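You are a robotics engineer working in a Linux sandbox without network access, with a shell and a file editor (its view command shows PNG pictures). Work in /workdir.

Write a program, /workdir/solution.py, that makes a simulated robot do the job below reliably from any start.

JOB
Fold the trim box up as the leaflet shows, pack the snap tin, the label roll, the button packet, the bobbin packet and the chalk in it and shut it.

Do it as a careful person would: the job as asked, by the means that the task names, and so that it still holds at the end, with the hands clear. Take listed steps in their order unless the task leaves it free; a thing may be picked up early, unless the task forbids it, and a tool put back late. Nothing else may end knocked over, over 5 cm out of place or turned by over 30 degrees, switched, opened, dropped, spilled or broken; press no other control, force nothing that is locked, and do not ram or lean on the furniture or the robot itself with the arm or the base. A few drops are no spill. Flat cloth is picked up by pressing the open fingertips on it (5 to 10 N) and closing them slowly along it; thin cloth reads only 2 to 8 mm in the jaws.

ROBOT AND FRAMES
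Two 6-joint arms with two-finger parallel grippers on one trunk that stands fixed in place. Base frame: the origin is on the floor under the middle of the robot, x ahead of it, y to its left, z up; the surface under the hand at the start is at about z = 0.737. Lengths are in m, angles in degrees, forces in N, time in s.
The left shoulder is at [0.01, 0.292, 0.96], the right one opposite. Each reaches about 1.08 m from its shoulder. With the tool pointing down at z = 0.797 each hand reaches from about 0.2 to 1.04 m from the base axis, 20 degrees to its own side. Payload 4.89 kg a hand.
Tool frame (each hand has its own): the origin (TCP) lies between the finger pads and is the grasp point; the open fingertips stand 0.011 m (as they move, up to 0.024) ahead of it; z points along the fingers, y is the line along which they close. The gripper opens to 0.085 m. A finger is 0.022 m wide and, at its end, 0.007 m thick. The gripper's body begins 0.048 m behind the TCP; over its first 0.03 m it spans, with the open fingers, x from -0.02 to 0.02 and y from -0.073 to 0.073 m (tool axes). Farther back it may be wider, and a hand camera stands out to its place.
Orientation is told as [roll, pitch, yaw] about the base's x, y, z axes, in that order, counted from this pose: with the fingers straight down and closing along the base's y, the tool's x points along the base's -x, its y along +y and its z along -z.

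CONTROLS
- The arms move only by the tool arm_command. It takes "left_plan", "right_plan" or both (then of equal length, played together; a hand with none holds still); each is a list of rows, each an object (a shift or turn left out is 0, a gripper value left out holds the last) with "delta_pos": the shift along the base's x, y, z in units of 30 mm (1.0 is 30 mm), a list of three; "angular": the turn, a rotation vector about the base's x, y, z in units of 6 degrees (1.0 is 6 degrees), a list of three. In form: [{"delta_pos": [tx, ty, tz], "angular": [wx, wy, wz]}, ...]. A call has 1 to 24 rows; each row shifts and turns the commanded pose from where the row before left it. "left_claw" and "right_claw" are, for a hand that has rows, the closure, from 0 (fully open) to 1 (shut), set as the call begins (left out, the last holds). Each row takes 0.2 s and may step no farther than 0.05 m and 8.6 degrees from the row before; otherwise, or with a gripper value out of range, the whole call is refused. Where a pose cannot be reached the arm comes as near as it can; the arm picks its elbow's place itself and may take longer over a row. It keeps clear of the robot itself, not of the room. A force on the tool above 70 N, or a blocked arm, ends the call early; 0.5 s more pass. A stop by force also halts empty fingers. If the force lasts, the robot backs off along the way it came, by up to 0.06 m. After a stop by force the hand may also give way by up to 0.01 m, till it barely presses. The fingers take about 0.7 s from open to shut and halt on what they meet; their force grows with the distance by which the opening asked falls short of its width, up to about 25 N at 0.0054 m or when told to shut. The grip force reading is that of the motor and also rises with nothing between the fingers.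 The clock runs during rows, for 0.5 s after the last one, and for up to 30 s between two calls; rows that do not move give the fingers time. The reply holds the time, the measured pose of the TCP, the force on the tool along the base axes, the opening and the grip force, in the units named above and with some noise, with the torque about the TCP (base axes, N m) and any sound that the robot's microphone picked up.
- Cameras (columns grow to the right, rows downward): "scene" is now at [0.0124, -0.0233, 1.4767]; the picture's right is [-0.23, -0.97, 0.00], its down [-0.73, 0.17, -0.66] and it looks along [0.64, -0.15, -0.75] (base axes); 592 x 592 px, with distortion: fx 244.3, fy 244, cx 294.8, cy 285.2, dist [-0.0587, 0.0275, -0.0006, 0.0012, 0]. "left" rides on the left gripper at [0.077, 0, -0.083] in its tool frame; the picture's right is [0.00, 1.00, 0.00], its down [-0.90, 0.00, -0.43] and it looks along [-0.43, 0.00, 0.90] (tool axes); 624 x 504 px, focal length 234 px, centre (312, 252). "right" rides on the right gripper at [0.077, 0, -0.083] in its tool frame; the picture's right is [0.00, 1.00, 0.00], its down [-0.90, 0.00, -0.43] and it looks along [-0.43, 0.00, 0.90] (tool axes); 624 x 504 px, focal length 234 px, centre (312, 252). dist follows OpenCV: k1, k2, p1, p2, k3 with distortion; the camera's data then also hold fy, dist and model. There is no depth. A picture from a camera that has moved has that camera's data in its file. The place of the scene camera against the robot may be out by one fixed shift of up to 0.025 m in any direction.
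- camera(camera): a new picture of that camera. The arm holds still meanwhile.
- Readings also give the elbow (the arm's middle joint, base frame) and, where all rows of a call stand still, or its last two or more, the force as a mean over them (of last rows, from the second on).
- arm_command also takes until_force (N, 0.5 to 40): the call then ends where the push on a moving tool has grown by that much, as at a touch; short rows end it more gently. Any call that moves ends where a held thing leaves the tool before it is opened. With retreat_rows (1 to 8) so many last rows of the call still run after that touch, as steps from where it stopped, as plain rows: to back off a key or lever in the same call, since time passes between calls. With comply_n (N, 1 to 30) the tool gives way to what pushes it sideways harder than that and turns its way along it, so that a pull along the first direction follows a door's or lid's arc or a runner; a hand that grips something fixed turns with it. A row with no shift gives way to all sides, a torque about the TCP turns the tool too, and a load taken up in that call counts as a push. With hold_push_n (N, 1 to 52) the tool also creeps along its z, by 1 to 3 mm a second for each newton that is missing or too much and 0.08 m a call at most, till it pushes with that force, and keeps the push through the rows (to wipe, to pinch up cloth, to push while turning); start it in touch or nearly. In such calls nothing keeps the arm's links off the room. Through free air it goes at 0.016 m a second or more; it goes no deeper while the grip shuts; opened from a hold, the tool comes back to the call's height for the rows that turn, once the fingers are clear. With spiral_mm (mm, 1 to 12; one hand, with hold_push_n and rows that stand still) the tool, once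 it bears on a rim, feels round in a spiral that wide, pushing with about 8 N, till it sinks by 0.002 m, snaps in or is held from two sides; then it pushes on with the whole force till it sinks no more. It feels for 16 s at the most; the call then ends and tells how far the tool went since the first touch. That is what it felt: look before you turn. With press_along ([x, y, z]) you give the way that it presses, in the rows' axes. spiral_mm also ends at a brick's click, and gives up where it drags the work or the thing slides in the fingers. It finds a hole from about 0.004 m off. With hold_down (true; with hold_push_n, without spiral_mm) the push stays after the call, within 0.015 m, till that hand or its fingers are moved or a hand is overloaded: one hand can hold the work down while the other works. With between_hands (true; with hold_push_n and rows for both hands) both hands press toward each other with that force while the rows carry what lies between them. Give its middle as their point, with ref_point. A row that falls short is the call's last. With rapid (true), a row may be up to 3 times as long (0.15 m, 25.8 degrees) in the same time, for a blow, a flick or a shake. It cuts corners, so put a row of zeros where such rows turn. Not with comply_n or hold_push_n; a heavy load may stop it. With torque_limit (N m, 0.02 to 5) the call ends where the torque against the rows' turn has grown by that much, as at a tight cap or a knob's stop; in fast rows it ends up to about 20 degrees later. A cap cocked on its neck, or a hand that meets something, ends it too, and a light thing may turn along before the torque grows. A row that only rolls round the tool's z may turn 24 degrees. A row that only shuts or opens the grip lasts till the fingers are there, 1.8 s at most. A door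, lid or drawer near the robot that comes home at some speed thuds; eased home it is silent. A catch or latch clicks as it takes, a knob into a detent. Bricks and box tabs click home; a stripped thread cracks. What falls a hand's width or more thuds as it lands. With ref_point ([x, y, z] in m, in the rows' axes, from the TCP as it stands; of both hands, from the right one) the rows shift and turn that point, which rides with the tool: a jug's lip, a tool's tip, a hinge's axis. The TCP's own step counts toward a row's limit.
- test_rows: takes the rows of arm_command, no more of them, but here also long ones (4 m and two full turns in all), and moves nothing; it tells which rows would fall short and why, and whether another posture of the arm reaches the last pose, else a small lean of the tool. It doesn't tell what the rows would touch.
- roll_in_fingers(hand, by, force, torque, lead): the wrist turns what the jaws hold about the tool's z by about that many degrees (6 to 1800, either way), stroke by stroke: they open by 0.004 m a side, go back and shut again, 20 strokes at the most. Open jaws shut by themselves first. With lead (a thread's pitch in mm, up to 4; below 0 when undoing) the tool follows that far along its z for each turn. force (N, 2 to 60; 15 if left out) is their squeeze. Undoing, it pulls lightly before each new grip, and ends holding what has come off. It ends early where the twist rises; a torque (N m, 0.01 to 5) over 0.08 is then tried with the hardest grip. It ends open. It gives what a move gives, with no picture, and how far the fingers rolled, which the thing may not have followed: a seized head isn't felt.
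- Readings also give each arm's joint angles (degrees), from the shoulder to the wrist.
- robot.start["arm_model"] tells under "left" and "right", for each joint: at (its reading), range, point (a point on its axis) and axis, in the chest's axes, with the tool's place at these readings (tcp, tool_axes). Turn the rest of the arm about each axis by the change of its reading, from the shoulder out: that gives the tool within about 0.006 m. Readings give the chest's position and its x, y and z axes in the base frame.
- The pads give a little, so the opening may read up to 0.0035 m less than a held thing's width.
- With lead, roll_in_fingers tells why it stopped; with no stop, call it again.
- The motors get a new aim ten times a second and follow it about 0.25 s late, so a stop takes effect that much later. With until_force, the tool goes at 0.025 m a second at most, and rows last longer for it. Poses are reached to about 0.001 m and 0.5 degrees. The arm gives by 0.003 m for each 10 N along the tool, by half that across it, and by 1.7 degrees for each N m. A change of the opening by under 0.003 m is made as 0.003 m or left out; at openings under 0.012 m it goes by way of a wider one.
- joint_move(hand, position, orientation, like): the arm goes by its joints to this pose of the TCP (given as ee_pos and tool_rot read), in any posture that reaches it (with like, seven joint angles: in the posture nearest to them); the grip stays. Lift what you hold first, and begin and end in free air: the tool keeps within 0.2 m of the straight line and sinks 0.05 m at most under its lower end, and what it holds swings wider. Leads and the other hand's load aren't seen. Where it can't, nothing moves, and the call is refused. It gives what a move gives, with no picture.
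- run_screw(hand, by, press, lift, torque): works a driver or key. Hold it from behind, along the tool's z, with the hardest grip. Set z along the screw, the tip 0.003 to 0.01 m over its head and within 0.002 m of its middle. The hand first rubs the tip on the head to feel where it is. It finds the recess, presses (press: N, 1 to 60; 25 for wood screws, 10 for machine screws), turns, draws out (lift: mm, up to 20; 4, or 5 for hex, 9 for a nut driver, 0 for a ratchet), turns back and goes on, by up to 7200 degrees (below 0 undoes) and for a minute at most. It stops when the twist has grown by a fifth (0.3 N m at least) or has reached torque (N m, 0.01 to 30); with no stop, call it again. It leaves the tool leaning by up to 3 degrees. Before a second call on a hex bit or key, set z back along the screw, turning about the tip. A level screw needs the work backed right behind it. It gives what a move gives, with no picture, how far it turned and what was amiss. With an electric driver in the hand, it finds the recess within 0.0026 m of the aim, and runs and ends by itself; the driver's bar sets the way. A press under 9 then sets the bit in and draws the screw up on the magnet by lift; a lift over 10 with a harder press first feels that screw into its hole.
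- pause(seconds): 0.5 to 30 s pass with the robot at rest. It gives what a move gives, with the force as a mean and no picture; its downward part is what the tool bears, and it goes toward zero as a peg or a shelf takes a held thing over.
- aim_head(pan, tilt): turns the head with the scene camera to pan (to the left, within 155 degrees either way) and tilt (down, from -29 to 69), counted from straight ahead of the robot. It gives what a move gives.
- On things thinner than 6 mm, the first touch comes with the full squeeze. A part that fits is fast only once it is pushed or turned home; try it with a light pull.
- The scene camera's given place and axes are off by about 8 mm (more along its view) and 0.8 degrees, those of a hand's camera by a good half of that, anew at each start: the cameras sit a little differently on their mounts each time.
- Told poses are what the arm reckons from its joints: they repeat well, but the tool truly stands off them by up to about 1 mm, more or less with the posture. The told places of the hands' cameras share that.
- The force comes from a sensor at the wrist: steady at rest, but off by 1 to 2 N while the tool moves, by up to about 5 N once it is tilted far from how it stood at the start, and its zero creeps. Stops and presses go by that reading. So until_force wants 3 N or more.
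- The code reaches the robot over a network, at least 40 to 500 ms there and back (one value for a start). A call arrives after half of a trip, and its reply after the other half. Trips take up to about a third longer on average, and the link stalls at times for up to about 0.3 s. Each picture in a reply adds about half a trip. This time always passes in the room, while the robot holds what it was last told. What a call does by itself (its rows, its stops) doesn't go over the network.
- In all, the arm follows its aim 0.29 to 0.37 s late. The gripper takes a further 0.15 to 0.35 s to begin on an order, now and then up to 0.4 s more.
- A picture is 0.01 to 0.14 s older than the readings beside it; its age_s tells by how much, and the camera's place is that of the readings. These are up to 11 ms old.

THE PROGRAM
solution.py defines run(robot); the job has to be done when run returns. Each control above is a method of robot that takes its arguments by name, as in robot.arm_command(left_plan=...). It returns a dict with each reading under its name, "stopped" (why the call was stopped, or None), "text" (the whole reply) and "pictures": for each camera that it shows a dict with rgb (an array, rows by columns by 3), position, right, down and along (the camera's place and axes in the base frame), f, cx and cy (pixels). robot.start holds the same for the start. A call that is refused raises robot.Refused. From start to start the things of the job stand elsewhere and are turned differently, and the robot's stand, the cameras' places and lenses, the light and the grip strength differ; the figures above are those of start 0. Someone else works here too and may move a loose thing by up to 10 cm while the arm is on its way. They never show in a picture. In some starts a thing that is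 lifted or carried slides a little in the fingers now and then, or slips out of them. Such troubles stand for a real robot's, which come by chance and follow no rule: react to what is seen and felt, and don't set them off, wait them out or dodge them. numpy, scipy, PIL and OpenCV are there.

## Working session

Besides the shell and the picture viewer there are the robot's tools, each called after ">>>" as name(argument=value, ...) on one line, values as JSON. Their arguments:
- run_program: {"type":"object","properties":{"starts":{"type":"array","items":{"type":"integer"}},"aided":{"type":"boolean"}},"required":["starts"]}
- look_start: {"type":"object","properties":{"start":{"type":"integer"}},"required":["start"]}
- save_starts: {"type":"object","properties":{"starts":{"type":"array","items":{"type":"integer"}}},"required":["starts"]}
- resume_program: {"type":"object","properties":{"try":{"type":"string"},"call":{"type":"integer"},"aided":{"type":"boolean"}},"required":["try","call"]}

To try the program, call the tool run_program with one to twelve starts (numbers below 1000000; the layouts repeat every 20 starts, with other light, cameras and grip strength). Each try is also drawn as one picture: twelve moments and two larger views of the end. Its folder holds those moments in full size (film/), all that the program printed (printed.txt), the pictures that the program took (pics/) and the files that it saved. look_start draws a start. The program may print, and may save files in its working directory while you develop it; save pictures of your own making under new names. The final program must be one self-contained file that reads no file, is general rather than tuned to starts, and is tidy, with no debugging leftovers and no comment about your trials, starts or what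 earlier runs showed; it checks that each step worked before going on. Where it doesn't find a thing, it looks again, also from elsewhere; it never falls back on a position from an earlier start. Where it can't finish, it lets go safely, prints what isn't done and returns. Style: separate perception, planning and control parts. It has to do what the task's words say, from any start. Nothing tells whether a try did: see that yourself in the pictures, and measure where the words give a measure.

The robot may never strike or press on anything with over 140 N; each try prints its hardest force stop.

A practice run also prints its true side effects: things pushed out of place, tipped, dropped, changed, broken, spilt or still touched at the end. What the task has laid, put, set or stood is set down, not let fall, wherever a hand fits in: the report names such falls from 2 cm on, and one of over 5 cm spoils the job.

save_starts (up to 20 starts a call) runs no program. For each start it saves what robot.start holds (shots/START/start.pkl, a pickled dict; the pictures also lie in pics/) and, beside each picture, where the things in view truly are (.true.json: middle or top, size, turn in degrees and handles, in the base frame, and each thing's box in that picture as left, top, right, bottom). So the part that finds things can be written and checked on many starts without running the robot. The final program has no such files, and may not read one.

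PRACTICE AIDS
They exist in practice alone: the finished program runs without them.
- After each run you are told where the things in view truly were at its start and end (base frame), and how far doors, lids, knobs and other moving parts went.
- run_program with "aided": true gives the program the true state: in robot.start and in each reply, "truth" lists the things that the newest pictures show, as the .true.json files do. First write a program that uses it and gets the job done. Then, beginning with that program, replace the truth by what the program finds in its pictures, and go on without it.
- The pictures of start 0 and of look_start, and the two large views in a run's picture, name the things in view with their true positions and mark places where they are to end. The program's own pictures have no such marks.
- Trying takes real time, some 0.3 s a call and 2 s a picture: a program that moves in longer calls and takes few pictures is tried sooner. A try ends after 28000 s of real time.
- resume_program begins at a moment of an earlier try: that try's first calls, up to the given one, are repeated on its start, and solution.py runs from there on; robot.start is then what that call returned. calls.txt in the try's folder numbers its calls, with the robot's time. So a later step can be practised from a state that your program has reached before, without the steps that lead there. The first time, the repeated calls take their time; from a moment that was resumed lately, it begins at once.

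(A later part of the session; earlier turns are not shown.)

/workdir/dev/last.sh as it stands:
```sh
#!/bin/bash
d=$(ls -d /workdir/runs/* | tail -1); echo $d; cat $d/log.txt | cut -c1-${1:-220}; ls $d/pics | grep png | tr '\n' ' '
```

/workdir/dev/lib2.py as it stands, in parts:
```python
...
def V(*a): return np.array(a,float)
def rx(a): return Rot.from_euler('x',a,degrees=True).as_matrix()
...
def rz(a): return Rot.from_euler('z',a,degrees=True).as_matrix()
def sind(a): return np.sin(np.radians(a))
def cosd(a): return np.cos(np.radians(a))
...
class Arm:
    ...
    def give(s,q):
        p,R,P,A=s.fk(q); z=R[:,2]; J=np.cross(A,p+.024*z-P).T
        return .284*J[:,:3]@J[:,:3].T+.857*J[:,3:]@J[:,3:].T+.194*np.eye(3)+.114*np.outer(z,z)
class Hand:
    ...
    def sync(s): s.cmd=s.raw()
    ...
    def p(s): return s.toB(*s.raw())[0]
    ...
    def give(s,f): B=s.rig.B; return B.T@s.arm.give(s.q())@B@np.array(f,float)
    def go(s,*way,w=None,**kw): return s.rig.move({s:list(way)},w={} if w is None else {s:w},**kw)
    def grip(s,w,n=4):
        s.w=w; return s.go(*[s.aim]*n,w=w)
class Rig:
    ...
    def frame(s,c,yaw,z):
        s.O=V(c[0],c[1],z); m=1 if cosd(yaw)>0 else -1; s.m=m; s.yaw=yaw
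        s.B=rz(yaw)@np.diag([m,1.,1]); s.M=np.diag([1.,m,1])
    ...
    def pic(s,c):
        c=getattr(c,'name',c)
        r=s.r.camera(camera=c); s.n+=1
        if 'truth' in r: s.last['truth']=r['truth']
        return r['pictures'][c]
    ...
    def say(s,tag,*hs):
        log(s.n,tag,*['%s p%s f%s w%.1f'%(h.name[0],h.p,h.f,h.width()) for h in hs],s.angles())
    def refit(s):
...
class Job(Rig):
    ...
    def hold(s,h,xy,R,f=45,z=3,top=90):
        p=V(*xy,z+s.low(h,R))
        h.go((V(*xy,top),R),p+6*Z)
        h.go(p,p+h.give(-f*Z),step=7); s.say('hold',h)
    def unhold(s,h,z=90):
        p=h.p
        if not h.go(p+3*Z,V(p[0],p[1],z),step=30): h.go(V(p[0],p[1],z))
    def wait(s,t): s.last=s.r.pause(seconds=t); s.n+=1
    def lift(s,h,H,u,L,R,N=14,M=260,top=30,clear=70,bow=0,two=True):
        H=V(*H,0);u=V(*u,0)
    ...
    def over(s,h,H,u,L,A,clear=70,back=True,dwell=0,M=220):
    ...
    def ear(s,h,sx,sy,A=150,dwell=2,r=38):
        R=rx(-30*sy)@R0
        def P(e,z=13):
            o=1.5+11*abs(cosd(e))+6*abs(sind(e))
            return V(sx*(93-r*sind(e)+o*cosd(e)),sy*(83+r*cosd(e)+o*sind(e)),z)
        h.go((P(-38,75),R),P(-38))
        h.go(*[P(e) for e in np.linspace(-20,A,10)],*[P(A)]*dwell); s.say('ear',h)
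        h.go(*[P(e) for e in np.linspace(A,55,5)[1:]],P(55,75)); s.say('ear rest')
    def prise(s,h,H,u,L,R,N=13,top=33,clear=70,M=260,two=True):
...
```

>>> resume_program(try="runs/029_start19", call=68, aided=true)

```text
start 19: the program ran to its end; ended at 144 s after 13 calls; force stops 0; side effects: kit box is still touched; picture: runs/031_start19/film.png
truly, at the start (base frame, m): trim box middle [0.625, -0.13, 0.751], turned -2.0 degrees; snap tin middle [0.608, -0.37, 0.759], turned 141.0 degrees; trim box inside top [0.625, -0.128, 0.753], turned -2.0 degrees; label roll middle [0.634, 0.273, 0.76], turned 129.0 degrees; button packet middle [0.475, -0.363, 0.76], turned -119.0 degrees; bobbin packet middle [0.776, -0.394, 0.76], turned 1.0 degrees; chalk middle [0.928, 0.217, 0.758], turned -156.0 degrees; trim box left lid wing middle [0.527, 0.093, 0.751], turned to 0.0 degrees (shut 90.0, open 0.0); trim box lid middle [0.632, 0.086, 0.751], turned to 0.0 degrees (shut 90.0, open 0.0); trim box lid flap middle [0.635, 0.187, 0.751], turned to 0.0 degrees (shut 90.0, open 0.0); trim box left back ear middle [0.513, -0.016, 0.751], turned to 0.0 degrees (shut 90.0, open 0.0); trim box back wall middle [0.629, -0.019, 0.751], turned to -0.0 degrees (shut 90.0, open 0.0); trim box right lid wing middle [0.738, 0.086, 0.751], turned to 0.0 degrees (shut 90.0, open 0.0); trim box left front ear middle [0.506, -0.239, 0.751], turned to -0.0 degrees (shut 90.0, open 0.0); trim box inner wall middle [0.62, -0.295, 0.751], turned to 0.0 degrees (shut 90.0, open 0.0); trim box wall top middle [0.621, -0.268, 0.751], turned to -0.0 degrees (shut 90.0, open 0.0)
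truly, at the end (base frame, m): trim box middle [0.625, -0.129, 0.751], turned -2.0 degrees; snap tin middle [0.608, -0.371, 0.759], turned 141.0 degrees; trim box inside top [0.625, -0.128, 0.753], turned -2.0 degrees; label roll middle [0.634, 0.273, 0.76], turned 129.0 degrees; button packet middle [0.475, -0.363, 0.76], turned -119.0 degrees; bobbin packet middle [0.776, -0.394, 0.76], turned 1.0 degrees; chalk middle [0.928, 0.217, 0.758], turned -156.0 degrees; trim box inner wall middle [0.622, -0.209, 0.777], turned to 101.3 degrees (shut 90.0, open 0.0); trim box wall top middle [0.622, -0.213, 0.8], turned to 77.6 degrees (shut 90.0, open 0.0); trim box front wall middle [0.622, -0.216, 0.775], turned to 89.6 degrees (shut 90.0, open 0.0); trim box back wall middle [0.629, -0.019, 0.751], turned to 0.0 degrees (shut 90.0, open 0.0); trim box left front ear middle [0.56, -0.211, 0.775], turned to 89.6 degrees (shut 90.0, open 0.0); trim box right front ear middle [0.684, -0.215, 0.775], turned to 89.6 degrees (shut 90.0, open 0.0); trim box left side middle [0.534, -0.126, 0.775], turned to 90.2 degrees (shut 90.0, open 0.0); trim box right side middle [0.716, -0.132, 0.775], turned to 90.4 degrees (shut 90.0, open 0.0); trim box right back ear middle [0.727, -0.023, 0.775], turned to -15.1 degrees (shut 90.0, open 0.0)
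truly, parts that move: trim box left lid wing turns from 90 (shut) to 0 (open) degrees: 0 at the start, 0 to 0 on the way, 0 at the end; trim box lid turns from 90 (shut) to 0 (open) degrees: 0 at the start, 0 to 0 on the way, 0 at the end; trim box lid flap turns from 90 (shut) to 0 (open) degrees: 0 at the start, 0 to 0 on the way, 0 at the end; trim box left back ear turns from 90 (shut) to 0 (open) degrees: 0 at the start, 0 to 0 on the way, 0 at the end; trim box back wall turns from 90 (shut) to 0 (open) degrees: -0 at the start, -0 to -0 on the way, 0 at the end; trim box right lid wing turns from 90 (shut) to 0 (open) degrees: 0 at the start, 0 to 0 on the way, 0 at the end; trim box left front ear turns from 90 (shut) to 0 (open) degrees: -0 at the start, -0 to 89.6 on the way, 89.6 at the end; trim box inner wall turns from 90 (shut) to 0 (open) degrees: 0 at the start, 0 to 108.8 on the way, 101.3 at the end
```

```bash
cd /workdir && dev/last.sh 250 | sed 's/ .[bf]e=[-0-9.]*//g'
```

```text
/workdir/runs/031_start19
frame 625.0 -128.8 -1.93 z 749.4
1 start r p[ -0.5 -57.1  30.4] f[-0.5 -3.5 -4.4] w0.0 l p[-0.3 45.   7.9] f[  0.1  -4.4 -43.4] w0.0  wt=96.7 iw=53.7 fw=88.5 ls=90.3 rs=90.5 box[ 0.  -0.2  1.6] y-2 t0
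2 slid r p[ -0.6 -52.9   9.8] f[-1.3 -7.7 -0.3] w0.0  iw=61.4 wt=97.3 fw=88.7 ls=90.3 rs=90.5 box[ 0.  -0.2  1.6] y-2 t0
3 in r p[ -0.4 -53.7  10. ] f[  0.2 -15.6   0.2] w0.0 l p[-0.2 44.7  8. ] f[  0.1   3.8 -43.2] w0.0  iw=62.4 wt=96.6 fw=88.7 ls=90.3 rs=90.5 box[ 0.  -0.2  1.6] y-2 t0
4 in r p[ -0.7 -55.2  11. ] f[ -0.7 -23.1   1. ] w0.0 l p[-0.3 44.6  8.1] f[ -1.2  12.7 -42.8] w0.0  iw=67.6 wt=92.9 fw=88.7 ls=90.3 rs=90.4 box[ 0.  -0.2  1.6] y-2 t0
5 in r p[ -0.5 -60.2  12. ] f[ -0.6 -17.7   1.6] w0.0 l p[-0.3 44.5  8.1] f[ -1.2  12.9 -42.7] w0.0  iw=88.1 wt=79.4 fw=88.7 ls=90.3 rs=90.4 box[ 0.  -0.2  1.6] y-2 t0
6 in r p[ -0.5 -64.4  12.6] f[ -0.  -17.    2.9] w0.0 l p[-0.3 44.5  8.1] f[ -1.2  12.8 -42.8] w0.0  iw=101.5 wt=71.6 fw=89.2 ls=90.2 rs=90.4 box[ 0.  -0.2  1.6] y-2 t0
7 in r p[ -0.  -68.5  13.1] f[ -0.1 -12.6   4.8] w0.0 l p[-0.3 44.5  8.1] f[ -1.1  12.8 -42.9] w0.0  iw=108.8 wt=71.3 fw=89.9 ls=90.2 rs=90.4 box[ 0.  -0.2  1.6] y-2 t0
8 in r p[ -0.1 -68.7  13.1] f[ -0.4 -17.7   5.9] w0.0 l p[-0.3 44.4  8.1] f[ -0.6   9.8 -43.3] w0.0  iw=108.8 wt=71.4 fw=89.9 ls=90.2 rs=90.4 box[ 0.  -0.2  1.6] y-2 t0
9 in r p[ -0.1 -68.9  13.2] f[ -0.5 -20.3   4.1] w0.0 l p[-0.2 44.3  8.1] f[ -0.8  10.3 -43. ] w0.0  iw=108.7 wt=71.4 fw=89.9 ls=90.2 rs=90.4 box[ 0.  -0.2  1.6] y-2 t0
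10 in r p[ -0.3 -68.9  13. ] f[  1.3 -25.5  -3.6] w0.0 l p[-0.2 44.3  8.1] f[ -1.9  15.7 -42.2] w0.0  iw=108.1 wt=72.1 fw=89.9 ls=90.2 rs=90.4 box[ 0.  -0.2  1.6] y-2 t0
12 off r p[ -0.1 -52.   11.9] f[-0.7 -0.7  0.7] w0.0  iw=101.3 wt=77.6 fw=89.6 ls=90.2 rs=90.4 box[ 0.  -0.2  1.6] y-2 t0
093_right.png 104_right.png 106_right.png 
```

```bash
cd /workdir
cat >> dev/lib2.py <<'EOF'
    def crease(s,h,H,u,L,A,R,dwell=10,M=220):
        H=V(*H,0);u=V(*u,0); r=L-8
        C=lambda a,t=0:H-u*(r*cosd(a)+1.5*sind(a)+np.interp(a,(90,130),(13,7)))+Z*(1.5+r*sind(a)-1.5*cosd(a))+h.give(t*(sind(a)*u+cosd(a)*Z))
        h.go((H-u*L+70*Z,R),H-u*L+(r-2)*Z,w=0,step=15)
        h.go(C(90),C(110),C(130,4),C(145,6),C(A,M/r),step=10); s.say('crease',h)
        s.wait(dwell); s.say('held',h)
        h.go(C(130),C(100),C(80),C(80)+40*Z,step=15); s.say('rest',h)
EOF
cat > dev/e15.py <<'EOF'
def run(robot):
    b=Job(robot); b.frame((625,-130),-2,749.4); b.pic('right'); b.refit(); F,K=b.F,b.K
    RF=rz(90)@R0; RL=rz(-90)@R0
    F.go((V(0,-50,62),RF),V(0,-78,62),V(0,-78,53),step=20); b.say('above',F)
    for f in (15,30,45):
        F.go(V(0,-78,51)+F.give(-f*Z),step=4); b.say('top',F)
    b.wait(6); b.say('top',F)
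    F.go(V(0,-78,65)); F.go(V(0,-78,65)); b.say('free',F)
    b.unhold(K); K.go((V(0,150,100),RL))
    b.hold(F,(0,-35),rx(15)@RF,f=25)
    b.pic(K); b.refit()
    for sg in (1,-1): b.ear(K,sg,1,A=155,dwell=4)
    K.go((V(0,290,110),RL)); b.unhold(F)
    b.hold(F,(0,170),rx(30)@RF)
    b.pic(K); b.refit()
    for sg in (-1,1):
        b.prise(K,(sg*87,245),(-sg,0),38,RL,N=14,top=36); b.over(K,(sg*87,245),(-sg,0),38,120)
        b.crease(K,(sg*87,245),(-sg,0),38,157,RL)
        b.refit()
    b.pic(K); b.pic('scene')
EOF
cat dev/lib2.py dev/e15.py > solution.py; tail -2 runs/031_start19/calls.txt
```

```text
80 143.8 s arm_command
81 143.9 s camera
```

>>> resume_program(try="runs/031_start19", call=80, aided=true)

```text
start 19: the program ran to its end; ended at 292 s after 91 calls; force stops 1, the hardest at 126 N; side effects: kit box lid is still touched; picture: runs/032_start19/film.png
truly, at the start (base frame, m): trim box middle [0.625, -0.13, 0.751], turned -2.0 degrees; snap tin middle [0.608, -0.37, 0.759], turned 141.0 degrees; trim box inside top [0.625, -0.128, 0.753], turned -2.0 degrees; label roll middle [0.634, 0.273, 0.76], turned 129.0 degrees; button packet middle [0.475, -0.363, 0.76], turned -119.0 degrees; bobbin packet middle [0.776, -0.394, 0.76], turned 1.0 degrees; chalk middle [0.928, 0.217, 0.758], turned -156.0 degrees; trim box left lid wing middle [0.527, 0.093, 0.751], turned to 0.0 degrees (shut 90.0, open 0.0); trim box lid middle [0.632, 0.086, 0.751], turned to 0.0 degrees (shut 90.0, open 0.0); trim box lid flap middle [0.635, 0.187, 0.751], turned to 0.0 degrees (shut 90.0, open 0.0); trim box left back ear middle [0.513, -0.016, 0.751], turned to 0.0 degrees (shut 90.0, open 0.0); trim box back wall middle [0.629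, -0.019, 0.751], turned to -0.0 degrees (shut 90.0, open 0.0); trim box right lid wing middle [0.738, 0.086, 0.751], turned to 0.0 degrees (shut 90.0, open 0.0); trim box left front ear middle [0.506, -0.239, 0.751], turned to -0.0 degrees (shut 90.0, open 0.0); trim box inner wall middle [0.62, -0.295, 0.751], turned to 0.0 degrees (shut 90.0, open 0.0); trim box wall top middle [0.621, -0.268, 0.751], turned to -0.0 degrees (shut 90.0, open 0.0)
truly, at the end (base frame, m): trim box middle [0.604, -0.163, 0.751], turned -2.0 degrees; snap tin middle [0.608, -0.371, 0.759], turned 141.0 degrees; trim box inside top [0.604, -0.161, 0.753], turned -2.0 degrees; label roll middle [0.634, 0.273, 0.76], turned 129.0 degrees; button packet middle [0.475, -0.363, 0.76], turned -119.0 degrees; chalk middle [0.928, 0.217, 0.758], turned -156.0 degrees; trim box right lid wing middle [0.718, 0.052, 0.751], turned to 0.0 degrees (shut 90.0, open 0.0); trim box lid middle [0.612, 0.053, 0.751], turned to 0.0 degrees (shut 90.0, open 0.0); trim box back wall middle [0.608, -0.052, 0.751], turned to -0.0 degrees (shut 90.0, open 0.0); trim box right back ear middle [0.676, -0.068, 0.775], turned to 56.4 degrees (shut 90.0, open 0.0); trim box left lid wing middle [0.507, 0.06, 0.751], turned to 1.2 degrees (shut 90.0, open 0.0); trim box lid flap middle [0.616, 0.154, 0.751], turned to 0.1 degrees (shut 90.0, open 0.0); trim box left back ear middle [0.506, -0.051, 0.775], turned to -22.6 degrees (shut 90.0, open 0.0); trim box right side middle [0.695, -0.167, 0.775], turned to 91.3 degrees (shut 90.0, open 0.0); trim box left side middle [0.513, -0.16, 0.775], turned to 90.2 degrees (shut 90.0, open 0.0); trim box inner wall middle [0.601, -0.243, 0.775], turned to 85.7 degrees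 (shut 90.0, open 0.0)
truly, parts that move: trim box left lid wing turns from 90 (shut) to 0 (open) degrees: 0 at the start, 0 to 1.3 on the way, 1.2 at the end; trim box lid turns from 90 (shut) to 0 (open) degrees: 0 at the start, 0 to 0 on the way, 0 at the end; trim box lid flap turns from 90 (shut) to 0 (open) degrees: 0 at the start, 0 to 0.1 on the way, 0.1 at the end; trim box left back ear turns from 90 (shut) to 0 (open) degrees: 0 at the start, -22.7 to 0 on the way, -22.6 at the end; trim box back wall turns from 90 (shut) to 0 (open) degrees: -0 at the start, -0 to 0.1 on the way, -0 at the end; trim box right lid wing turns from 90 (shut) to 0 (open) degrees: 0 at the start, 0 to 1.4 on the way, 0 at the end; trim box left front ear turns from 90 (shut) to 0 (open) degrees: -0 at the start, -0 to 89.6 on the way, 89.6 at the end; trim box inner wall turns from 90 (shut) to 0 (open) degrees: 0 at the start, 0 to 108.8 on the way, 85.7 at the end
```

```bash
cd /workdir && dev/last.sh 250 | sed 's/ .[f]e=[-0-9.]*//g'; tail -2 runs/032_start19/calls.txt
```

```text
/workdir/runs/032_start19
frame 625.0 -129.2 -1.93 z 749.4
2 above r p[ -0.5 -78.2  53.1] f[ 0.  -0.2  0.3] w0.0  wt=77.8 iw=101.2 fw=89.6 ls=90.2 rs=90.3 rbe=-15.1 box[-0.   0.2  1.6] y-2 t0
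   extra 3 {'heard': 'click, click'}
3 top r p[ -0.  -78.2  51. ] f[  0.    0.  -14.8] w0.0  wt=85.4 iw=93.7 fw=89.5 ls=90.2 rs=90.3 rbe=-15.1 box[-0.   0.2  1.6] y-2 t0
4 top r p[  0.2 -78.1  50.5] f[  0.2  -1.5 -28.6] w0.0  wt=90.4 iw=88.7 fw=89.4 ls=90.2 rs=90.3 rbe=-15.1 box[-0.   0.2  1.6] y-2 t0
5 top r p[  0.2 -78.   50.2] f[ -1.5  -1.2 -41.4] w0.0  wt=93.4 iw=85.7 fw=89.4 ls=90.2 rs=90.3 rbe=-15.1 box[-0.   0.2  1.6] y-2 t0
6 top r p[  0.2 -78.   50.2] f[ -1.4  -1.3 -41.5] w0.0  wt=93.6 iw=85.5 fw=89.4 ls=90.2 rs=90.3 rbe=-15.1 box[-0.   0.2  1.6] y-2 t0
8 free r p[ -0.3 -78.4  65.8] f[-0.1 -0.5  0.6] w0.0  wt=93.6 iw=85.5 fw=89.4 ls=90.2 rs=90.3 rbe=-15.1 box[-0.   0.2  1.6] y-2 t0
12 hold r p[ -0.5 -35.1   5.3] f[  1.    0.7 -22.1] w0.0  iw=85.5 fw=89.4 wt=93.6 rs=90.3 ls=90.2 box[-2.   0.1  1.6] y-2 t0
frame 622.8 -128.7 -1.88 z 749.4
15 ear l p[62.7 63.2  3.7] f[ -1.1 -25.6 -24.5] w0.0  rbe=106.2 iw=85.6 rs=91.2 wt=93.5 fw=89.4 ls=90.2 box[-20.6 -35.    1.6] y4 t0
16 ear rest  iw=85.6 rs=91.3 wt=93.5 fw=89.4 rbe=56.6 ls=90.2 box[-20.7 -32.    1.6] y5 t0
18 ear l p[-62.6  58.7   3.2] f[ -7.7 -12.8 -26.5] w0.0  lbe=-22.7 iw=85.6 wt=93.5 fw=89.4 rs=91.3 ls=90.2 rbe=56.5 box[-10.7 -31.6   1.6] y-2 t0
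19 ear rest  iw=85.6 wt=93.5 fw=89.4 lbe=-22.7 rs=91.3 ls=90.2 box[-12.9 -27.7   1.6] y-3 t0
23 hold r p[  0.  169.7   7.9] f[ -0.2  -0.1 -42.8] w0.0  rbe=56.5 lbe=-22.7 rs=91.3 ls=90.2 box[-12.9 -27.7   1.6] y-3 t0
frame 609.0 -156.2 -3.36 z 749.4
   STOP 25 stopped in row 6 (left hand): the force on the tool passed its limit at 126 N (the readings are from after the stop); the commanded pose is now the measured one
27 edge 34.3 l p[-78.9 245.    1.9] f[ 4.7 -1.6 -5.3] w85.6  rbe=56.5 lbe=-22.7 rs=91.3 ls=90.2 box[ 2.1 -1.7  1.6] y-4 t0
   [[5.0, 5.0, 2.0, -0.0, -1.0, -2.0, -2.0, -2.0], [-0.0, 1.0, 5.0, 4.0, 4.0, 4.0, 4.0, 4.0]]
35 stage1 l p[-57.6 246.   16.7] f[ 0.1 -0.1 -0.5] w85.1  llw=1.2 rbe=56.5 lbe=-22.7 ls=90.2 rs=91.3 box[ 4.1 -2.5  1.6] y-6 t0
37 edge 35.0 l p[-79.6 245.4   2.1] f[ 0.1 -0.5 -0.6] w85.1  llw=1.2 rbe=56.5 lbe=-22.7 ls=90.2 rs=91.3 box[ 4.1 -2.5  1.6] y-6 t0
   [[0.0, -0.0, -0.0, -1.0, -1.0, -1.0, -2.0, -2.0], [4.0, 4.0, 4.0, 5.0, 4.0, 4.0, 4.0, 4.0]]
45 stage1 l p[-59.2 246.5  16.9] f[ 0.2 -0.4 -0.7] w85.1  llw=1.2 rbe=56.5 lbe=-22.7 ls=90.2 rs=91.3 box[ 4.1 -2.5  1.6] y-6 t0
47 edge 35.2 l p[-79.8 245.5   2. ] f[ 2.3 -0.5 -4.1] w85.1  llw=1.2 rbe=56.5 lbe=-22.7 ls=90.2 rs=91.3 box[ 4.1 -2.5  1.6] y-6 t0
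   [[2.0, -0.0, -0.0, -1.0, -1.0, -1.0, -2.0, -2.0], [1.0, 4.0, 5.0, 5.0, 5.0, 4.0, 4.0, 4.0]]
55 stage1 l p[-59.8 246.7  16.1] f[-0.3 -0.3  0. ] w85.1  llw=1.2 rbe=56.5 lbe=-22.7 ls=90.2 rs=91.3 box[ 4.1 -2.5  1.6] y-6 t0
56 stage2 l p[-65.6 244.7  25.8] f[-0.1  0.1 -0.2] w85.1  llw=1.2 rbe=56.5 lbe=-22.7 ls=90.2 rs=91.3 box[ 4.1 -2.5  1.6] y-6 t0
   NEAR 56 row 5 of 5 12
57 over l p[-31.3 245.7  28.3] f[-0.2 -0.2 -0.3] w85.1  llw=1.2 rbe=56.5 lbe=-22.7 ls=90.2 rs=91.3 box[ 4.1 -2.5  1.6] y-6 t0
   NEAR 57 row 0 of 6 12
58 rest  llw=1.2 rbe=56.5 lbe=-22.7 ls=90.2 rs=91.3 box[ 4.1 -2.5  1.6] y-6 t0
60 crease l p[-68.7 244.6  10.8] f[-0.   0.1 -0.5] w0.0  llw=1.2 rbe=56.5 lbe=-22.7 ls=90.2 rs=91.3 box[ 4.1 -2.5  1.6] y-6 t0
61 held l p[-68.8 244.6  10.9] f[-0.2 -0.  -0.4] w0.0  llw=1.2 rbe=56.5 lbe=-22.7 ls=90.2 rs=91.3 box[ 4.1 -2.5  1.6] y-6 t0
62 rest l p[-108.8  244.3   70. ] f[-0.5 -0.   0.4] w0.0  llw=1.2 rbe=56.5 lbe=-22.7 ls=90.2 rs=91.3 box[ 4.1 -2.5  1.6] y-6 t0
frame 613.1 -159.2 -5.64 z 749.4
65 edge 34.2 l p[ 78.8 244.9   2. ] f[-6.8 -1.9 -5.3] w85.6  llw=1.2 rbe=56.4 lbe=-22.6 rs=91.3 ls=90.2 box[-2.  -1.   1.6] y-5 t0
   [[6.0, 7.0, 6.0, 5.0, 3.0, 1.0], [-5.0, -6.0, -3.0, -2.0, 2.0, -1.0]]
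70 stage1 l p[ 60.7 243.7   5.3] f[-0.9  0.5 -0.9] w85.1  rbe=56.4 llw=1.2 lbe=-22.6 rs=91.3 ls=90.2 box[-8.7 -4.6  1.6] y-3 t0
72 edge 33.4 l p[ 78.  244.8   1.8] f[-4.9  0.  -6.6] w85.6  rbe=56.4 llw=1.2 lbe=-22.6 rs=91.3 ls=90.2 box[-8.7 -4.6  1.6] y-3 t0
   [[5.0, 4.0, 2.0, 2.0, 2.0, 3.0, 1.0], [-6.0, -6.0, -4.0, -2.0, 2.0, 1.0, 0.0]]
78 stage1 l p[ 56.  243.5   5.5] f[-1.3  0.4 -0.6] w85.1  rbe=56.4 llw=1.2 lbe=-22.6 rs=91.3 ls=90.2 box[-8.7 -4.6  1.6] y-2 t0
80 edge 33.7 l p[ 78.3 244.8   1.9] f[-4.5  0.5 -6.5] w85.6  rbe=56.4 llw=1.2 lbe=-22.6 rs=91.3 ls=90.2 box[-8.7 -4.6  1.6] y-2 t0
   [[4.0, 5.0, 4.0, 2.0, 0.0], [-6.0, -6.0, -5.0, -3.0, 1.0]]
84 stage1 l p[ 62.6 243.7   3.6] f[-0.6  0.   0.3] w85.1  rbe=56.4 llw=1.2 lbe=-22.6 rs=91.3 ls=90.2 box[-8.7 -4.6  1.6] y-2 t0
86 edge 33.4 l p[ 77.9 244.6   1.7] f[-4.8 -0.3 -6.9] w85.6  rbe=56.4 llw=1.2 lbe=-22.6 rs=91.3 ls=90.2 box[-8.7 -4.6  1.6] y-2 t0
   [[4.0, 4.0, 4.0, 3.0, 0.0], [-7.0, -7.0, -5.0, -3.0, 0.0]]
90 stage1 l p[ 62.3 243.5   3.5] f[-0.7 -0.2  0.1] w85.1  rbe=56.4 llw=1.2 lbe=-22.6 rs=91.3 ls=90.2 box[-8.7 -4.6  1.6] y-2 t0
107_right.png 122_left.png 135_left.png 170 290.5 s arm_command
171 291.7 s arm_command
```

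```bash
cd /workdir
python3 - <<'EOF'
s=open('/workdir/dev/lib2.py').read()
s=s.replace("step=30): h.go(V(p[0],p[1],z))\n","step=30): h.go(V(p[0],p[1],z))\n        if np.linalg.norm(h.p-h.aim)>3: h.go(h.aim); h.sync(); h.go(V(p[0],p[1],z))\n")
open('/workdir/dev/lib2.py','w').write(s)
s=open('/workdir/dev/e15.py').read()
a=s.index("    F.go((V(0,-50,62)"); c=s.index("    b.unhold(K)")
open('/workdir/dev/e16.py','w').write(s[:a]+s[c:])
EOF
cat dev/lib2.py dev/e16.py > solution.py
cat > dev/l.sh <<'EOF'
#!/bin/bash
# usage: l.sh 'regex of names to drop'
/workdir/dev/last.sh 300 | sed -E "s/ ($1)=[-0-9.]*//g; s/ +/ /g; s/ 1\.[0-9]\] y/] y/; s/ t0$//"
EOF
chmod +x dev/l.sh
```

```text
(no output)
```

>>> resume_program(try="runs/032_start19", call=88, aided=true)

```text
start 19: the program ran to its end; ended at 270 s after 57 calls; force stops 0; side effects: kit box lid is still touched; picture: runs/033_start19/film.png
truly, at the start (base frame, m): trim box middle [0.625, -0.13, 0.751], turned -2.0 degrees; snap tin middle [0.608, -0.37, 0.759], turned 141.0 degrees; trim box inside top [0.625, -0.128, 0.753], turned -2.0 degrees; label roll middle [0.634, 0.273, 0.76], turned 129.0 degrees; button packet middle [0.475, -0.363, 0.76], turned -119.0 degrees; bobbin packet middle [0.776, -0.394, 0.76], turned 1.0 degrees; chalk middle [0.928, 0.217, 0.758], turned -156.0 degrees; trim box left lid wing middle [0.527, 0.093, 0.751], turned to 0.0 degrees (shut 90.0, open 0.0); trim box lid middle [0.632, 0.086, 0.751], turned to 0.0 degrees (shut 90.0, open 0.0); trim box lid flap middle [0.635, 0.187, 0.751], turned to 0.0 degrees (shut 90.0, open 0.0); trim box left back ear middle [0.513, -0.016, 0.751], turned to 0.0 degrees (shut 90.0, open 0.0); trim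 box back wall middle [0.629, -0.019, 0.751], turned to -0.0 degrees (shut 90.0, open 0.0); trim box right lid wing middle [0.738, 0.086, 0.751], turned to 0.0 degrees (shut 90.0, open 0.0); trim box left front ear middle [0.506, -0.239, 0.751], turned to -0.0 degrees (shut 90.0, open 0.0); trim box inner wall middle [0.62, -0.295, 0.751], turned to 0.0 degrees (shut 90.0, open 0.0); trim box wall top middle [0.621, -0.268, 0.751], turned to -0.0 degrees (shut 90.0, open 0.0)
truly, at the end (base frame, m): trim box middle [0.622, -0.129, 0.751], turned -2.0 degrees; snap tin middle [0.608, -0.371, 0.759], turned 141.0 degrees; trim box inside top [0.622, -0.127, 0.753], turned -2.0 degrees; label roll middle [0.634, 0.273, 0.76], turned 129.0 degrees; button packet middle [0.475, -0.363, 0.76], turned -119.0 degrees; chalk middle [0.928, 0.217, 0.758], turned -156.0 degrees; trim box back wall middle [0.625, -0.018, 0.751], turned to -0.1 degrees (shut 90.0, open 0.0); trim box lid middle [0.628, 0.087, 0.751], turned to 0.1 degrees (shut 90.0, open 0.0); trim box right lid wing middle [0.715, 0.088, 0.77], turned to 92.5 degrees (shut 90.0, open 0.0); trim box left back ear middle [0.56, -0.04, 0.775], turned to 82.5 degrees (shut 90.0, open 0.0); trim box right back ear middle [0.689, -0.044, 0.775], turned to 82.2 degrees (shut 90.0, open 0.0); trim box left lid wing middle [0.543, 0.093, 0.77], turned to 93.2 degrees (shut 90.0, open 0.0); trim box lid flap middle [0.631, 0.188, 0.751], turned to 0.1 degrees (shut 90.0, open 0.0); trim box left side middle [0.531, -0.126, 0.775], turned to 90.2 degrees (shut 90.0, open 0.0); trim box right side middle [0.714, -0.132, 0.775], turned to 90.3 degrees (shut 90.0, open 0.0); trim box inner wall middle [0.62, -0.209, 0.775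], turned to 85.6 degrees (shut 90.0, open 0.0)
truly, parts that move: trim box left lid wing turns from 90 (shut) to 0 (open) degrees: 0 at the start, 0 to 156.2 on the way, 93.2 at the end; trim box lid turns from 90 (shut) to 0 (open) degrees: 0 at the start, 0 to 0.1 on the way, 0.1 at the end; trim box lid flap turns from 90 (shut) to 0 (open) degrees: 0 at the start, 0 to 0.1 on the way, 0.1 at the end; trim box left back ear turns from 90 (shut) to 0 (open) degrees: 0 at the start, -22.7 to 156.1 on the way, 82.5 at the end; trim box back wall turns from 90 (shut) to 0 (open) degrees: -0 at the start, -0.1 to -0 on the way, -0.1 at the end; trim box right lid wing turns from 90 (shut) to 0 (open) degrees: 0 at the start, 0 to 155.2 on the way, 92.5 at the end; trim box left front ear turns from 90 (shut) to 0 (open) degrees: -0 at the start, -0 to -0 on the way, -0 at the end; trim box inner wall turns from 90 (shut) to 0 (open) degrees: 0 at the start, 0 to 101.3 on the way, 85.6 at the end
```

```bash
cd /workdir && dev/l.sh '.fe|iw|wt|fw|.s'; tail -1 runs/033_start19/calls.txt
```

```text
/workdir/runs/033_start19
frame 624.8 -129.2 -1.89 z 749.4
7 hold r p[ -0.3 -34.8 5. ] f[ -1.5 -2.9 -22.2] w0.0 rbe=-15.1 lbe=-22.7 box[-1.8 0.2] y-2
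frame 622.8 -128.7 -1.88 z 749.4
10 ear l p[64.2 54.5 12.7] f[-0.1 -1. -0.2] w0.0 rbe=155.6 box[ 0.2 -0.3] y-2
11 ear rest rbe=82.2 box[ 0.2 -0.3] y-2
13 ear l p[-64.2 54.3 13.6] f[-1.4 -1.1 -0.2] w0.0 lbe=156.1 rbe=82.2 box[ 0.2 -0.3] y-2
14 ear rest lbe=82.5 rbe=82.2 box[ 0.2 -0.3] y-2
18 hold r p[ -0.7 170. 7.9] f[ 0.8 0.3 -44.9] w0.0 lbe=82.5 rbe=82.2 box[-0.8 -0.3] y-2
frame 622.3 -128.6 -2.01 z 749.4
22 edge 38.6 l p[-83.2 245.4 2.1] f[16. 0.2 -5.1] w85.6 lbe=82.5 box[-0.3 -0.4] y-2
 [[16.0, 13.0, 14.0, 14.0, 14.0, 13.0, 13.0, 15.0], [-5.0, -5.0, 1.0, 2.0, 4.0, 6.0, 6.0, 6.0]]
30 stage1 l p[-75.5 245.6 24. ] f[14.4 -2. -3.6] w85.6 llw=33.7 lbe=82.5 box[-0.3 -0.4] y-2
31 stage2 l p[-69.9 244.6 24.7] f[ 7.4 2. -0.9] w85.6 llw=48.1 lbe=82.5 box[-0.3 -0.4] y-2
32 over l p[-29.8 245.4 28.8] f[ 3.5 -1.3 -4.2] w85.6 llw=118.3 lbe=82.5 box[-0.3 -0.4] y-2
33 rest llw=58.9 lbe=82.5 box[-0.3 -0.4] y-2
35 crease l p[-65.3 244.3 13.7] f[-0.3 0.6 -5.6] w0.0 llw=156.1 lbe=82.5 box[-0.3 -0.4] y-2
36 held l p[-65.5 244.5 13.7] f[ 0.6 1.7 -4.5] w0.0 llw=156.2 lbe=82.5 box[-0.3 -0.4] y-2
37 rest l p[-105.8 244.8 69.8] f[ 0. -0.2 0. ] w0.0 llw=93.2 lbe=82.5 box[-0.3 -0.4] y-2
frame 622.1 -128.7 -2.35 z 749.4
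40 edge 39.0 l p[ 83.6 244.7 2. ] f[-14.3 -1.3 -4.2] w85.6 lbe=82.5 llw=93.2 box[-0.1 -0.3] y-2
 [[13.0, 10.0, 13.0, 13.0, 13.0, 13.0, 14.0, 13.0], [-4.0, -5.0, 0.0, 2.0, 4.0, 6.0, 7.0, 7.0]]
48 stage1 l p[ 75.4 245.8 20.8] f[-17.3 -1.6 -3.3] w85.6 rlw=28.8 lbe=82.5 llw=93.2 box[-0.1 -0.3] y-2
49 stage2 l p[ 71.4 244.3 24.4] f[-7. 0.5 1.1] w85.1 rlw=41.7 lbe=82.5 llw=93.2 box[-0.1 -0.3] y-2
50 over l p[ 31.1 244.4 28.9] f[-4.5 -0.2 -4.4] w85.6 rlw=113.3 lbe=82.5 llw=93.2 box[-0.1 -0.3] y-2
51 rest rlw=56.3 lbe=82.5 llw=93.2 box[-0.1 -0.3] y-2
53 crease l p[ 66.8 244.5 13.1] f[-0.5 -0.8 -5.5] w0.0 rlw=154 lbe=82.5 llw=93.2 box[-0.1 -0.3] y-2
54 held l p[ 66.6 244.5 12.6] f[-0.2 -0.7 -4.8] w0.0 rlw=155.2 lbe=82.5 llw=93.2 box[-0.1 -0.3] y-2
55 rest l p[107.3 245.1 70.1] f[-0.4 0.3 0.1] w0.0 rlw=92.5 lbe=82.5 llw=93.2 box[-0.1 -0.3] y-2
frame 622.3 -128.7 -1.68 z 749.4
118_right.png 126_left.png 139_left.png 182_left.png 183_scene.png 145 270.4 s camera
```

```bash
cd /workdir
cat > dev/e17.py <<'EOF'
def run(robot):
    b=Job(robot); b.frame((625,-130),-2,749.4); b.pic('left'); b.refit(); F,K=b.F,b.K
    RF=rz(90)@R0; RL=rz(-90)@R0
    K.go((V(0,300,80),R0))
    b.prise(K,(0,297.6),(0,-1),39.4,R0,N=14,top=36)
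    R=rx(-20)@R0; pad=K.aim+b.o; b.o=42.5*R[:,1]*np.sign(R[1,1]); K.go((pad-b.o,R))
    b.over(K,(0,297.6),(0,-1),39.4,115)
    K.go((V(0,345,70),rx(-10)@RL),w=0)
    b.unhold(F); b.hold(F,(0,0),rx(30)@RF,f=30); b.pic(K); b.refit()
    E=lambda a:V(0,cosd(a),sind(a))
    def onflap(th,la,ph,r): return V(0,86.5,1.5)+48*E(th)+163.1*E(th+la)+r*E(th+la+ph)+1.5*E(th+la+ph-90)
    def tipK(p,tau): return (p+11*E(-tau),rx(-tau)@RL)
    K.go(tipK(V(0,335,27),10),tipK(onflap(0,0,70,28),10),tipK(onflap(0,0,95,28),10),step=12); b.say('flap',K)
    for th,la in ((10,8),(30,12),(55,10),(75,9),(91,9)):
        K.go(tipK(onflap(th,la,95,28),min(10,80-th-la)),step=15); b.say('raise',K)
    b.wait(5); b.pic('scene')
    K.go(*[tipK(onflap(th,la,ph,28),min(10,80-th-la)) for th,la,ph in ((75,6,90),(60,3,80),(45,0,60),(45,0,30))],step=25); K.go(K.aim+V(0,30,30)); b.pic(K); b.say('rest',K)
    b.pic('scene')
EOF
cat dev/lib2.py dev/e17.py > solution.py
```

```text
(no output)
```

>>> resume_program(try="runs/033_start19", call=145, aided=true)

```text
start 19: the program ran to its end; ended at 328 s after 36 calls; force stops 0; side effects: kit box is still touched; picture: runs/034_start19/film.png
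truly, at the start (base frame, m): trim box middle [0.625, -0.13, 0.751], turned -2.0 degrees; snap tin middle [0.608, -0.37, 0.759], turned 141.0 degrees; trim box inside top [0.625, -0.128, 0.753], turned -2.0 degrees; label roll middle [0.634, 0.273, 0.76], turned 129.0 degrees; button packet middle [0.475, -0.363, 0.76], turned -119.0 degrees; bobbin packet middle [0.776, -0.394, 0.76], turned 1.0 degrees; chalk middle [0.928, 0.217, 0.758], turned -156.0 degrees; trim box left lid wing middle [0.527, 0.093, 0.751], turned to 0.0 degrees (shut 90.0, open 0.0); trim box lid middle [0.632, 0.086, 0.751], turned to 0.0 degrees (shut 90.0, open 0.0); trim box lid flap middle [0.635, 0.187, 0.751], turned to 0.0 degrees (shut 90.0, open 0.0); trim box left back ear middle [0.513, -0.016, 0.751], turned to 0.0 degrees (shut 90.0, open 0.0); trim box back wall middle [0.629, -0.019, 0.751], turned to -0.0 degrees (shut 90.0, open 0.0); trim box right lid wing middle [0.738, 0.086, 0.751], turned to 0.0 degrees (shut 90.0, open 0.0); trim box left front ear middle [0.506, -0.239, 0.751], turned to -0.0 degrees (shut 90.0, open 0.0); trim box inner wall middle [0.62, -0.295, 0.751], turned to 0.0 degrees (shut 90.0, open 0.0); trim box wall top middle [0.621, -0.268, 0.751], turned to -0.0 degrees (shut 90.0, open 0.0)
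truly, at the end (base frame, m): trim box middle [0.621, -0.129, 0.751], turned -2.0 degrees; snap tin middle [0.608, -0.371, 0.759], turned 141.0 degrees; trim box inside top [0.621, -0.128, 0.753], turned -2.0 degrees; label roll middle [0.634, 0.273, 0.76], turned 129.0 degrees; button packet middle [0.475, -0.363, 0.76], turned -119.0 degrees; chalk middle [0.928, 0.217, 0.758], turned -156.0 degrees; trim box inner wall middle [0.619, -0.209, 0.775], turned to 85.6 degrees (shut 90.0, open 0.0); trim box wall top middle [0.619, -0.213, 0.799], turned to 93.6 degrees (shut 90.0, open 0.0); trim box front wall middle [0.619, -0.216, 0.775], turned to 89.4 degrees (shut 90.0, open 0.0); trim box right side middle [0.712, -0.132, 0.775], turned to 90.3 degrees (shut 90.0, open 0.0); trim box left side middle [0.53, -0.127, 0.775], turned to 90.2 degrees (shut 90.0, open 0.0); trim box right back ear middle [0.688, -0.044, 0.775], turned to 82.2 degrees (shut 90.0, open 0.0); trim box left back ear middle [0.559, -0.041, 0.775], turned to 82.4 degrees (shut 90.0, open 0.0); trim box back wall middle [0.624, -0.019, 0.751], turned to -0.0 degrees (shut 90.0, open 0.0); trim box lid flap middle [0.629, 0.178, 0.779], turned to 56.4 degrees (shut 90.0, open 0.0); trim box lid middle [0.627, 0.087, 0.756], turned to 3.8 degrees (shut 90.0, open 0.0)
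truly, parts that move: trim box left lid wing turns from 90 (shut) to 0 (open) degrees: 0 at the start, 0 to 156.2 on the way, 93.2 at the end; trim box lid turns from 90 (shut) to 0 (open) degrees: 0 at the start, 0 to 9.8 on the way, 3.8 at the end; trim box lid flap turns from 90 (shut) to 0 (open) degrees: 0 at the start, 0 to 114 on the way, 56.4 at the end; trim box left back ear turns from 90 (shut) to 0 (open) degrees: 0 at the start, -22.7 to 156.1 on the way, 82.4 at the end; trim box back wall turns from 90 (shut) to 0 (open) degrees: -0 at the start, -0.1 to 8.7 on the way, -0 at the end; trim box right lid wing turns from 90 (shut) to 0 (open) degrees: 0 at the start, 0 to 155.2 on the way, 92.5 at the end; trim box left front ear turns from 90 (shut) to 0 (open) degrees: -0 at the start, -0 to -0 on the way, -0 at the end; trim box inner wall turns from 90 (shut) to 0 (open) degrees: 0 at the start, 0 to 85.6 on the way, 85.6 at the end
```

```bash
cd /workdir && dev/l.sh '.fe|iw|wt|fw|.s'; tail -1 runs/034_start19/calls.txt
```

```text
/workdir/runs/034_start19
frame 622.3 -128.7 -1.68 z 749.4
5 edge 38.9 l p[ 0.9 294.1 2.4] f[ -2. -12.1 -0.9] w85.6 lbe=82.5 llw=93.2 rlw=92.5 box[-0.3 -0.3] y-2
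 [[12.0, 14.0, 14.0, 14.0, 15.0, 14.0, 14.0, 13.0], [-1.0, -1.0, 1.0, 2.0, 3.0, 4.0, 3.0, 4.0]]
13 stage1 l p[ 0.9 285.4 26.2] f[ -2.2 -14.5 -5.6] w85.6 lf=37.3 lbe=82.5 llw=93.2 rlw=92.5 box[-0.3 -0.3] y-2
14 stage2 l p[ 1.1 278.8 26.7] f[-1.2 -3.3 1.8] w85.1 lf=53.6 lbe=82.5 rlw=92.5 llw=93.2 box[-0.3 -0.3] y-2
16 over l p[ 1.1 244.7 44.8] f[-1.4 -3.6 -1.8] w85.1 lf=114 lbe=82.5 rlw=92.5 llw=93.2 box[-0.3 -0.3] y-2
17 rest lf=56.4 lbe=82.5 llw=93.2 rlw=92.5 box[-0.3 -0.3] y-2
23 hold r p[ 0.6 -0. 7.9] f[ -0.1 0.2 -27.8] w0.0 lf=56.4 lbe=82.4 rlw=92.5 box[-1.3 -0.3] y-2
frame 621.2 -129.5 -1.53 z 749.4
25 flap l p[ 1.2 308. 27.6] f[-1.9 -2.9 -0.4] w0.0 lf=93.5 lbe=82.4 rlw=92.5 box[-0.2 0.5] y-2
26 raise l p[ 0.9 290.5 84.8] f[-2. -2.8 -0.2] w0.0 lf=93.7 l=9.8 lbe=82.4 bw=8.7 rlw=92.5 box[-0.2 0.5] y-2
27 raise l p[ 0.9 241.2 153. ] f[-0.7 -0.6 0. ] w0.0 lbe=82.4 lf=56.4 l=3.8 rlw=92.5 box[-0.2 0.5] y-2
28 raise l p[ 1.1 167.8 198.2] f[-0.8 -0.6 -0.1] w0.0 lbe=82.4 rlw=92.5 l=3.8 llw=93.2 box[-0.2 0.5] y-2
29 raise l p[ 0.8 99.5 213.5] f[-0.4 -0.1 -0.1] w0.0 lbe=82.4 l=3.8 rlw=92.5 llw=93.2 box[-0.2 0.5] y-2
30 raise l p[ 0.3 40.8 208. ] f[-0.2 -0.2 0.1] w0.0 lbe=82.4 l=3.8 rlw=92.5 llw=93.2 box[-0.2 0.5] y-2
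35 rest l p[ 1.1 285.9 205.7] f[-0.8 -0.5 -0.3] w0.0 rbe=82.2 lbe=82.4 lf=56.4 l=3.8 box[-0.2 0.5] y-2
185_scene.png 186_left.png 211_left.png 220_scene.png 223_left.png 224_scene.png 181 328.4 s camera
```

```bash
cd /workdir && cat > dev/e18.py <<'EOF'
def run(robot):
    b=Job(robot); b.frame((625,-130),-2,749.4); b.pic('left'); b.refit(); F,K=b.F,b.K
    RF=rz(90)@R0; RL=rz(-90)@R0
    E=lambda a:V(0,cosd(a),sind(a))
    def onlid(th,la,r): return V(0,86.5,1.5)+48*E(th)+r*E(th+la)
    def onflap(th,la,ph,r,o=1.5): return onlid(th,la,163.1)+r*E(th+la+ph)+o*E(th+la+ph-90)
    def pinch(th,la,ph,r=16): return (onflap(th,la,ph,r,0),rx(th+la+ph-90)@R0)
    K.go(pinch(0,0,65,65),pinch(0,0,65,18),w=30,step=15); K.grip(0); b.say('pinch',K)
    for th,la,ph in ((10,8,60),(30,12,55),(55,10,50),(75,9,45),(91,9,40)):
        K.go(pinch(th-10,la,ph,18),pinch(th,la,ph,18),step=12); b.say('raise',K)
    b.wait(5); b.pic('scene'); b.say('held',K)
    K.go(*[pinch(th,la,ph,18) for th,la,ph in ((80,7,43),(70,5,46),(60,3,50),(48,0,52))],step=15); b.say('down',K)
    K.grip(30); K.go(pinch(48,0,52,70)); b.pic('scene'); b.say('rest',K)
    # shutting
    b.unhold(F); F.go((V(0,-60,90),rx(40)@RF)); b.hold(F,(0,-75),rx(40)@RF,f=25,z=51)
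    def under(th,la,tau,r=125): return (onlid(th,la,r)+1.5*E(th+la-90)+11*E(-tau),rx(-tau)@RL)
    K.go((V(0,300,230),rx(-20)@RL),(V(0,300,130),rx(-50)@RL),under(33,0,50),w=0); b.pic('scene'); b.say('under',K)
    for th,la,tau in ((50,3,45),(70,6,40),(91,10,35),(91,25,30),(91,45,20),(91,62,10)):
        K.go(under(th,la,tau),step=12); b.say('push',K)
    b.wait(5); b.pic('scene'); b.say('held',K,F)
EOF
cat dev/lib2.py dev/e18.py > solution.py
```

```text
(no output)
```

>>> resume_program(try="runs/034_start19", call=168, aided=true)

```text
start 19: the program ran to its end; ended at 364 s after 30 calls; force stops 0; side effects: kit box roll is still touched; kit box lid is still touched; picture: runs/035_start19/film.png
truly, at the start (base frame, m): trim box middle [0.625, -0.13, 0.751], turned -2.0 degrees; snap tin middle [0.608, -0.37, 0.759], turned 141.0 degrees; trim box inside top [0.625, -0.128, 0.753], turned -2.0 degrees; label roll middle [0.634, 0.273, 0.76], turned 129.0 degrees; button packet middle [0.475, -0.363, 0.76], turned -119.0 degrees; bobbin packet middle [0.776, -0.394, 0.76], turned 1.0 degrees; chalk middle [0.928, 0.217, 0.758], turned -156.0 degrees; trim box left lid wing middle [0.527, 0.093, 0.751], turned to 0.0 degrees (shut 90.0, open 0.0); trim box lid middle [0.632, 0.086, 0.751], turned to 0.0 degrees (shut 90.0, open 0.0); trim box lid flap middle [0.635, 0.187, 0.751], turned to 0.0 degrees (shut 90.0, open 0.0); trim box left back ear middle [0.513, -0.016, 0.751], turned to 0.0 degrees (shut 90.0, open 0.0); trim box back wall middle [0.629, -0.019, 0.751], turned to -0.0 degrees (shut 90.0, open 0.0); trim box right lid wing middle [0.738, 0.086, 0.751], turned to 0.0 degrees (shut 90.0, open 0.0); trim box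 left front ear middle [0.506, -0.239, 0.751], turned to -0.0 degrees (shut 90.0, open 0.0); trim box inner wall middle [0.62, -0.295, 0.751], turned to 0.0 degrees (shut 90.0, open 0.0); trim box wall top middle [0.621, -0.268, 0.751], turned to -0.0 degrees (shut 90.0, open 0.0)
truly, at the end (base frame, m): trim box middle [0.619, -0.126, 0.751], turned -1.0 degrees; snap tin middle [0.608, -0.371, 0.759], turned 141.0 degrees; label roll middle [0.634, 0.273, 0.76], turned 129.0 degrees; button packet middle [0.475, -0.363, 0.76], turned -119.0 degrees; chalk middle [0.928, 0.217, 0.758], turned -156.0 degrees; trim box wall top middle [0.617, -0.21, 0.799], turned to 93.5 degrees (shut 90.0, open 0.0); trim box lid middle [0.619, -0.108, 0.844], turned to 55.9 degrees (shut 90.0, open 0.0); trim box front wall middle [0.617, -0.213, 0.775], turned to 89.4 degrees (shut 90.0, open 0.0); trim box inner wall middle [0.617, -0.206, 0.775], turned to 85.6 degrees (shut 90.0, open 0.0); trim box lid flap middle [0.617, -0.195, 0.886], turned to 44.2 degrees (shut 90.0, open 0.0); trim box right lid wing middle [0.705, -0.123, 0.831], turned to 92.5 degrees (shut 90.0, open 0.0); trim box left lid wing middle [0.533, -0.119, 0.831], turned to 93.2 degrees (shut 90.0, open 0.0); trim box back wall middle [0.621, -0.04, 0.775], turned to 90.5 degrees (shut 90.0, open 0.0); trim box right side middle [0.71, -0.128, 0.775], turned to 89.6 degrees (shut 90.0, open 0.0); trim box left side middle [0.527, -0.124, 0.775], turned to 89.6 degrees (shut 90.0, open 0.0); trim box right back ear middle [0.685, -0.044, 0.775], turned to 90.0 degrees (shut 90.0, open 0.0)
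truly, parts that move: trim box left lid wing turns from 90 (shut) to 0 (open) degrees: 0 at the start, 0 to 93.2 on the way, 93.2 at the end; trim box lid turns from 90 (shut) to 0 (open) degrees: 0 at the start, -0.2 to 55.9 on the way, 55.9 at the end; trim box lid flap turns from 90 (shut) to 0 (open) degrees: 0 at the start, 0 to 114 on the way, 44.2 at the end; trim box left back ear turns from 90 (shut) to 0 (open) degrees: 0 at the start, 0 to 90 on the way, 90 at the end; trim box back wall turns from 90 (shut) to 0 (open) degrees: -0 at the start, -0.1 to 90.5 on the way, 90.5 at the end; trim box right lid wing turns from 90 (shut) to 0 (open) degrees: 0 at the start, 0 to 92.5 on the way, 92.5 at the end; trim box left front ear turns from 90 (shut) to 0 (open) degrees: -0 at the start, -0 to -0 on the way, -0 at the end; trim box inner wall turns from 90 (shut) to 0 (open) degrees: 0 at the start, 0 to 85.6 on the way, 85.6 at the end
```

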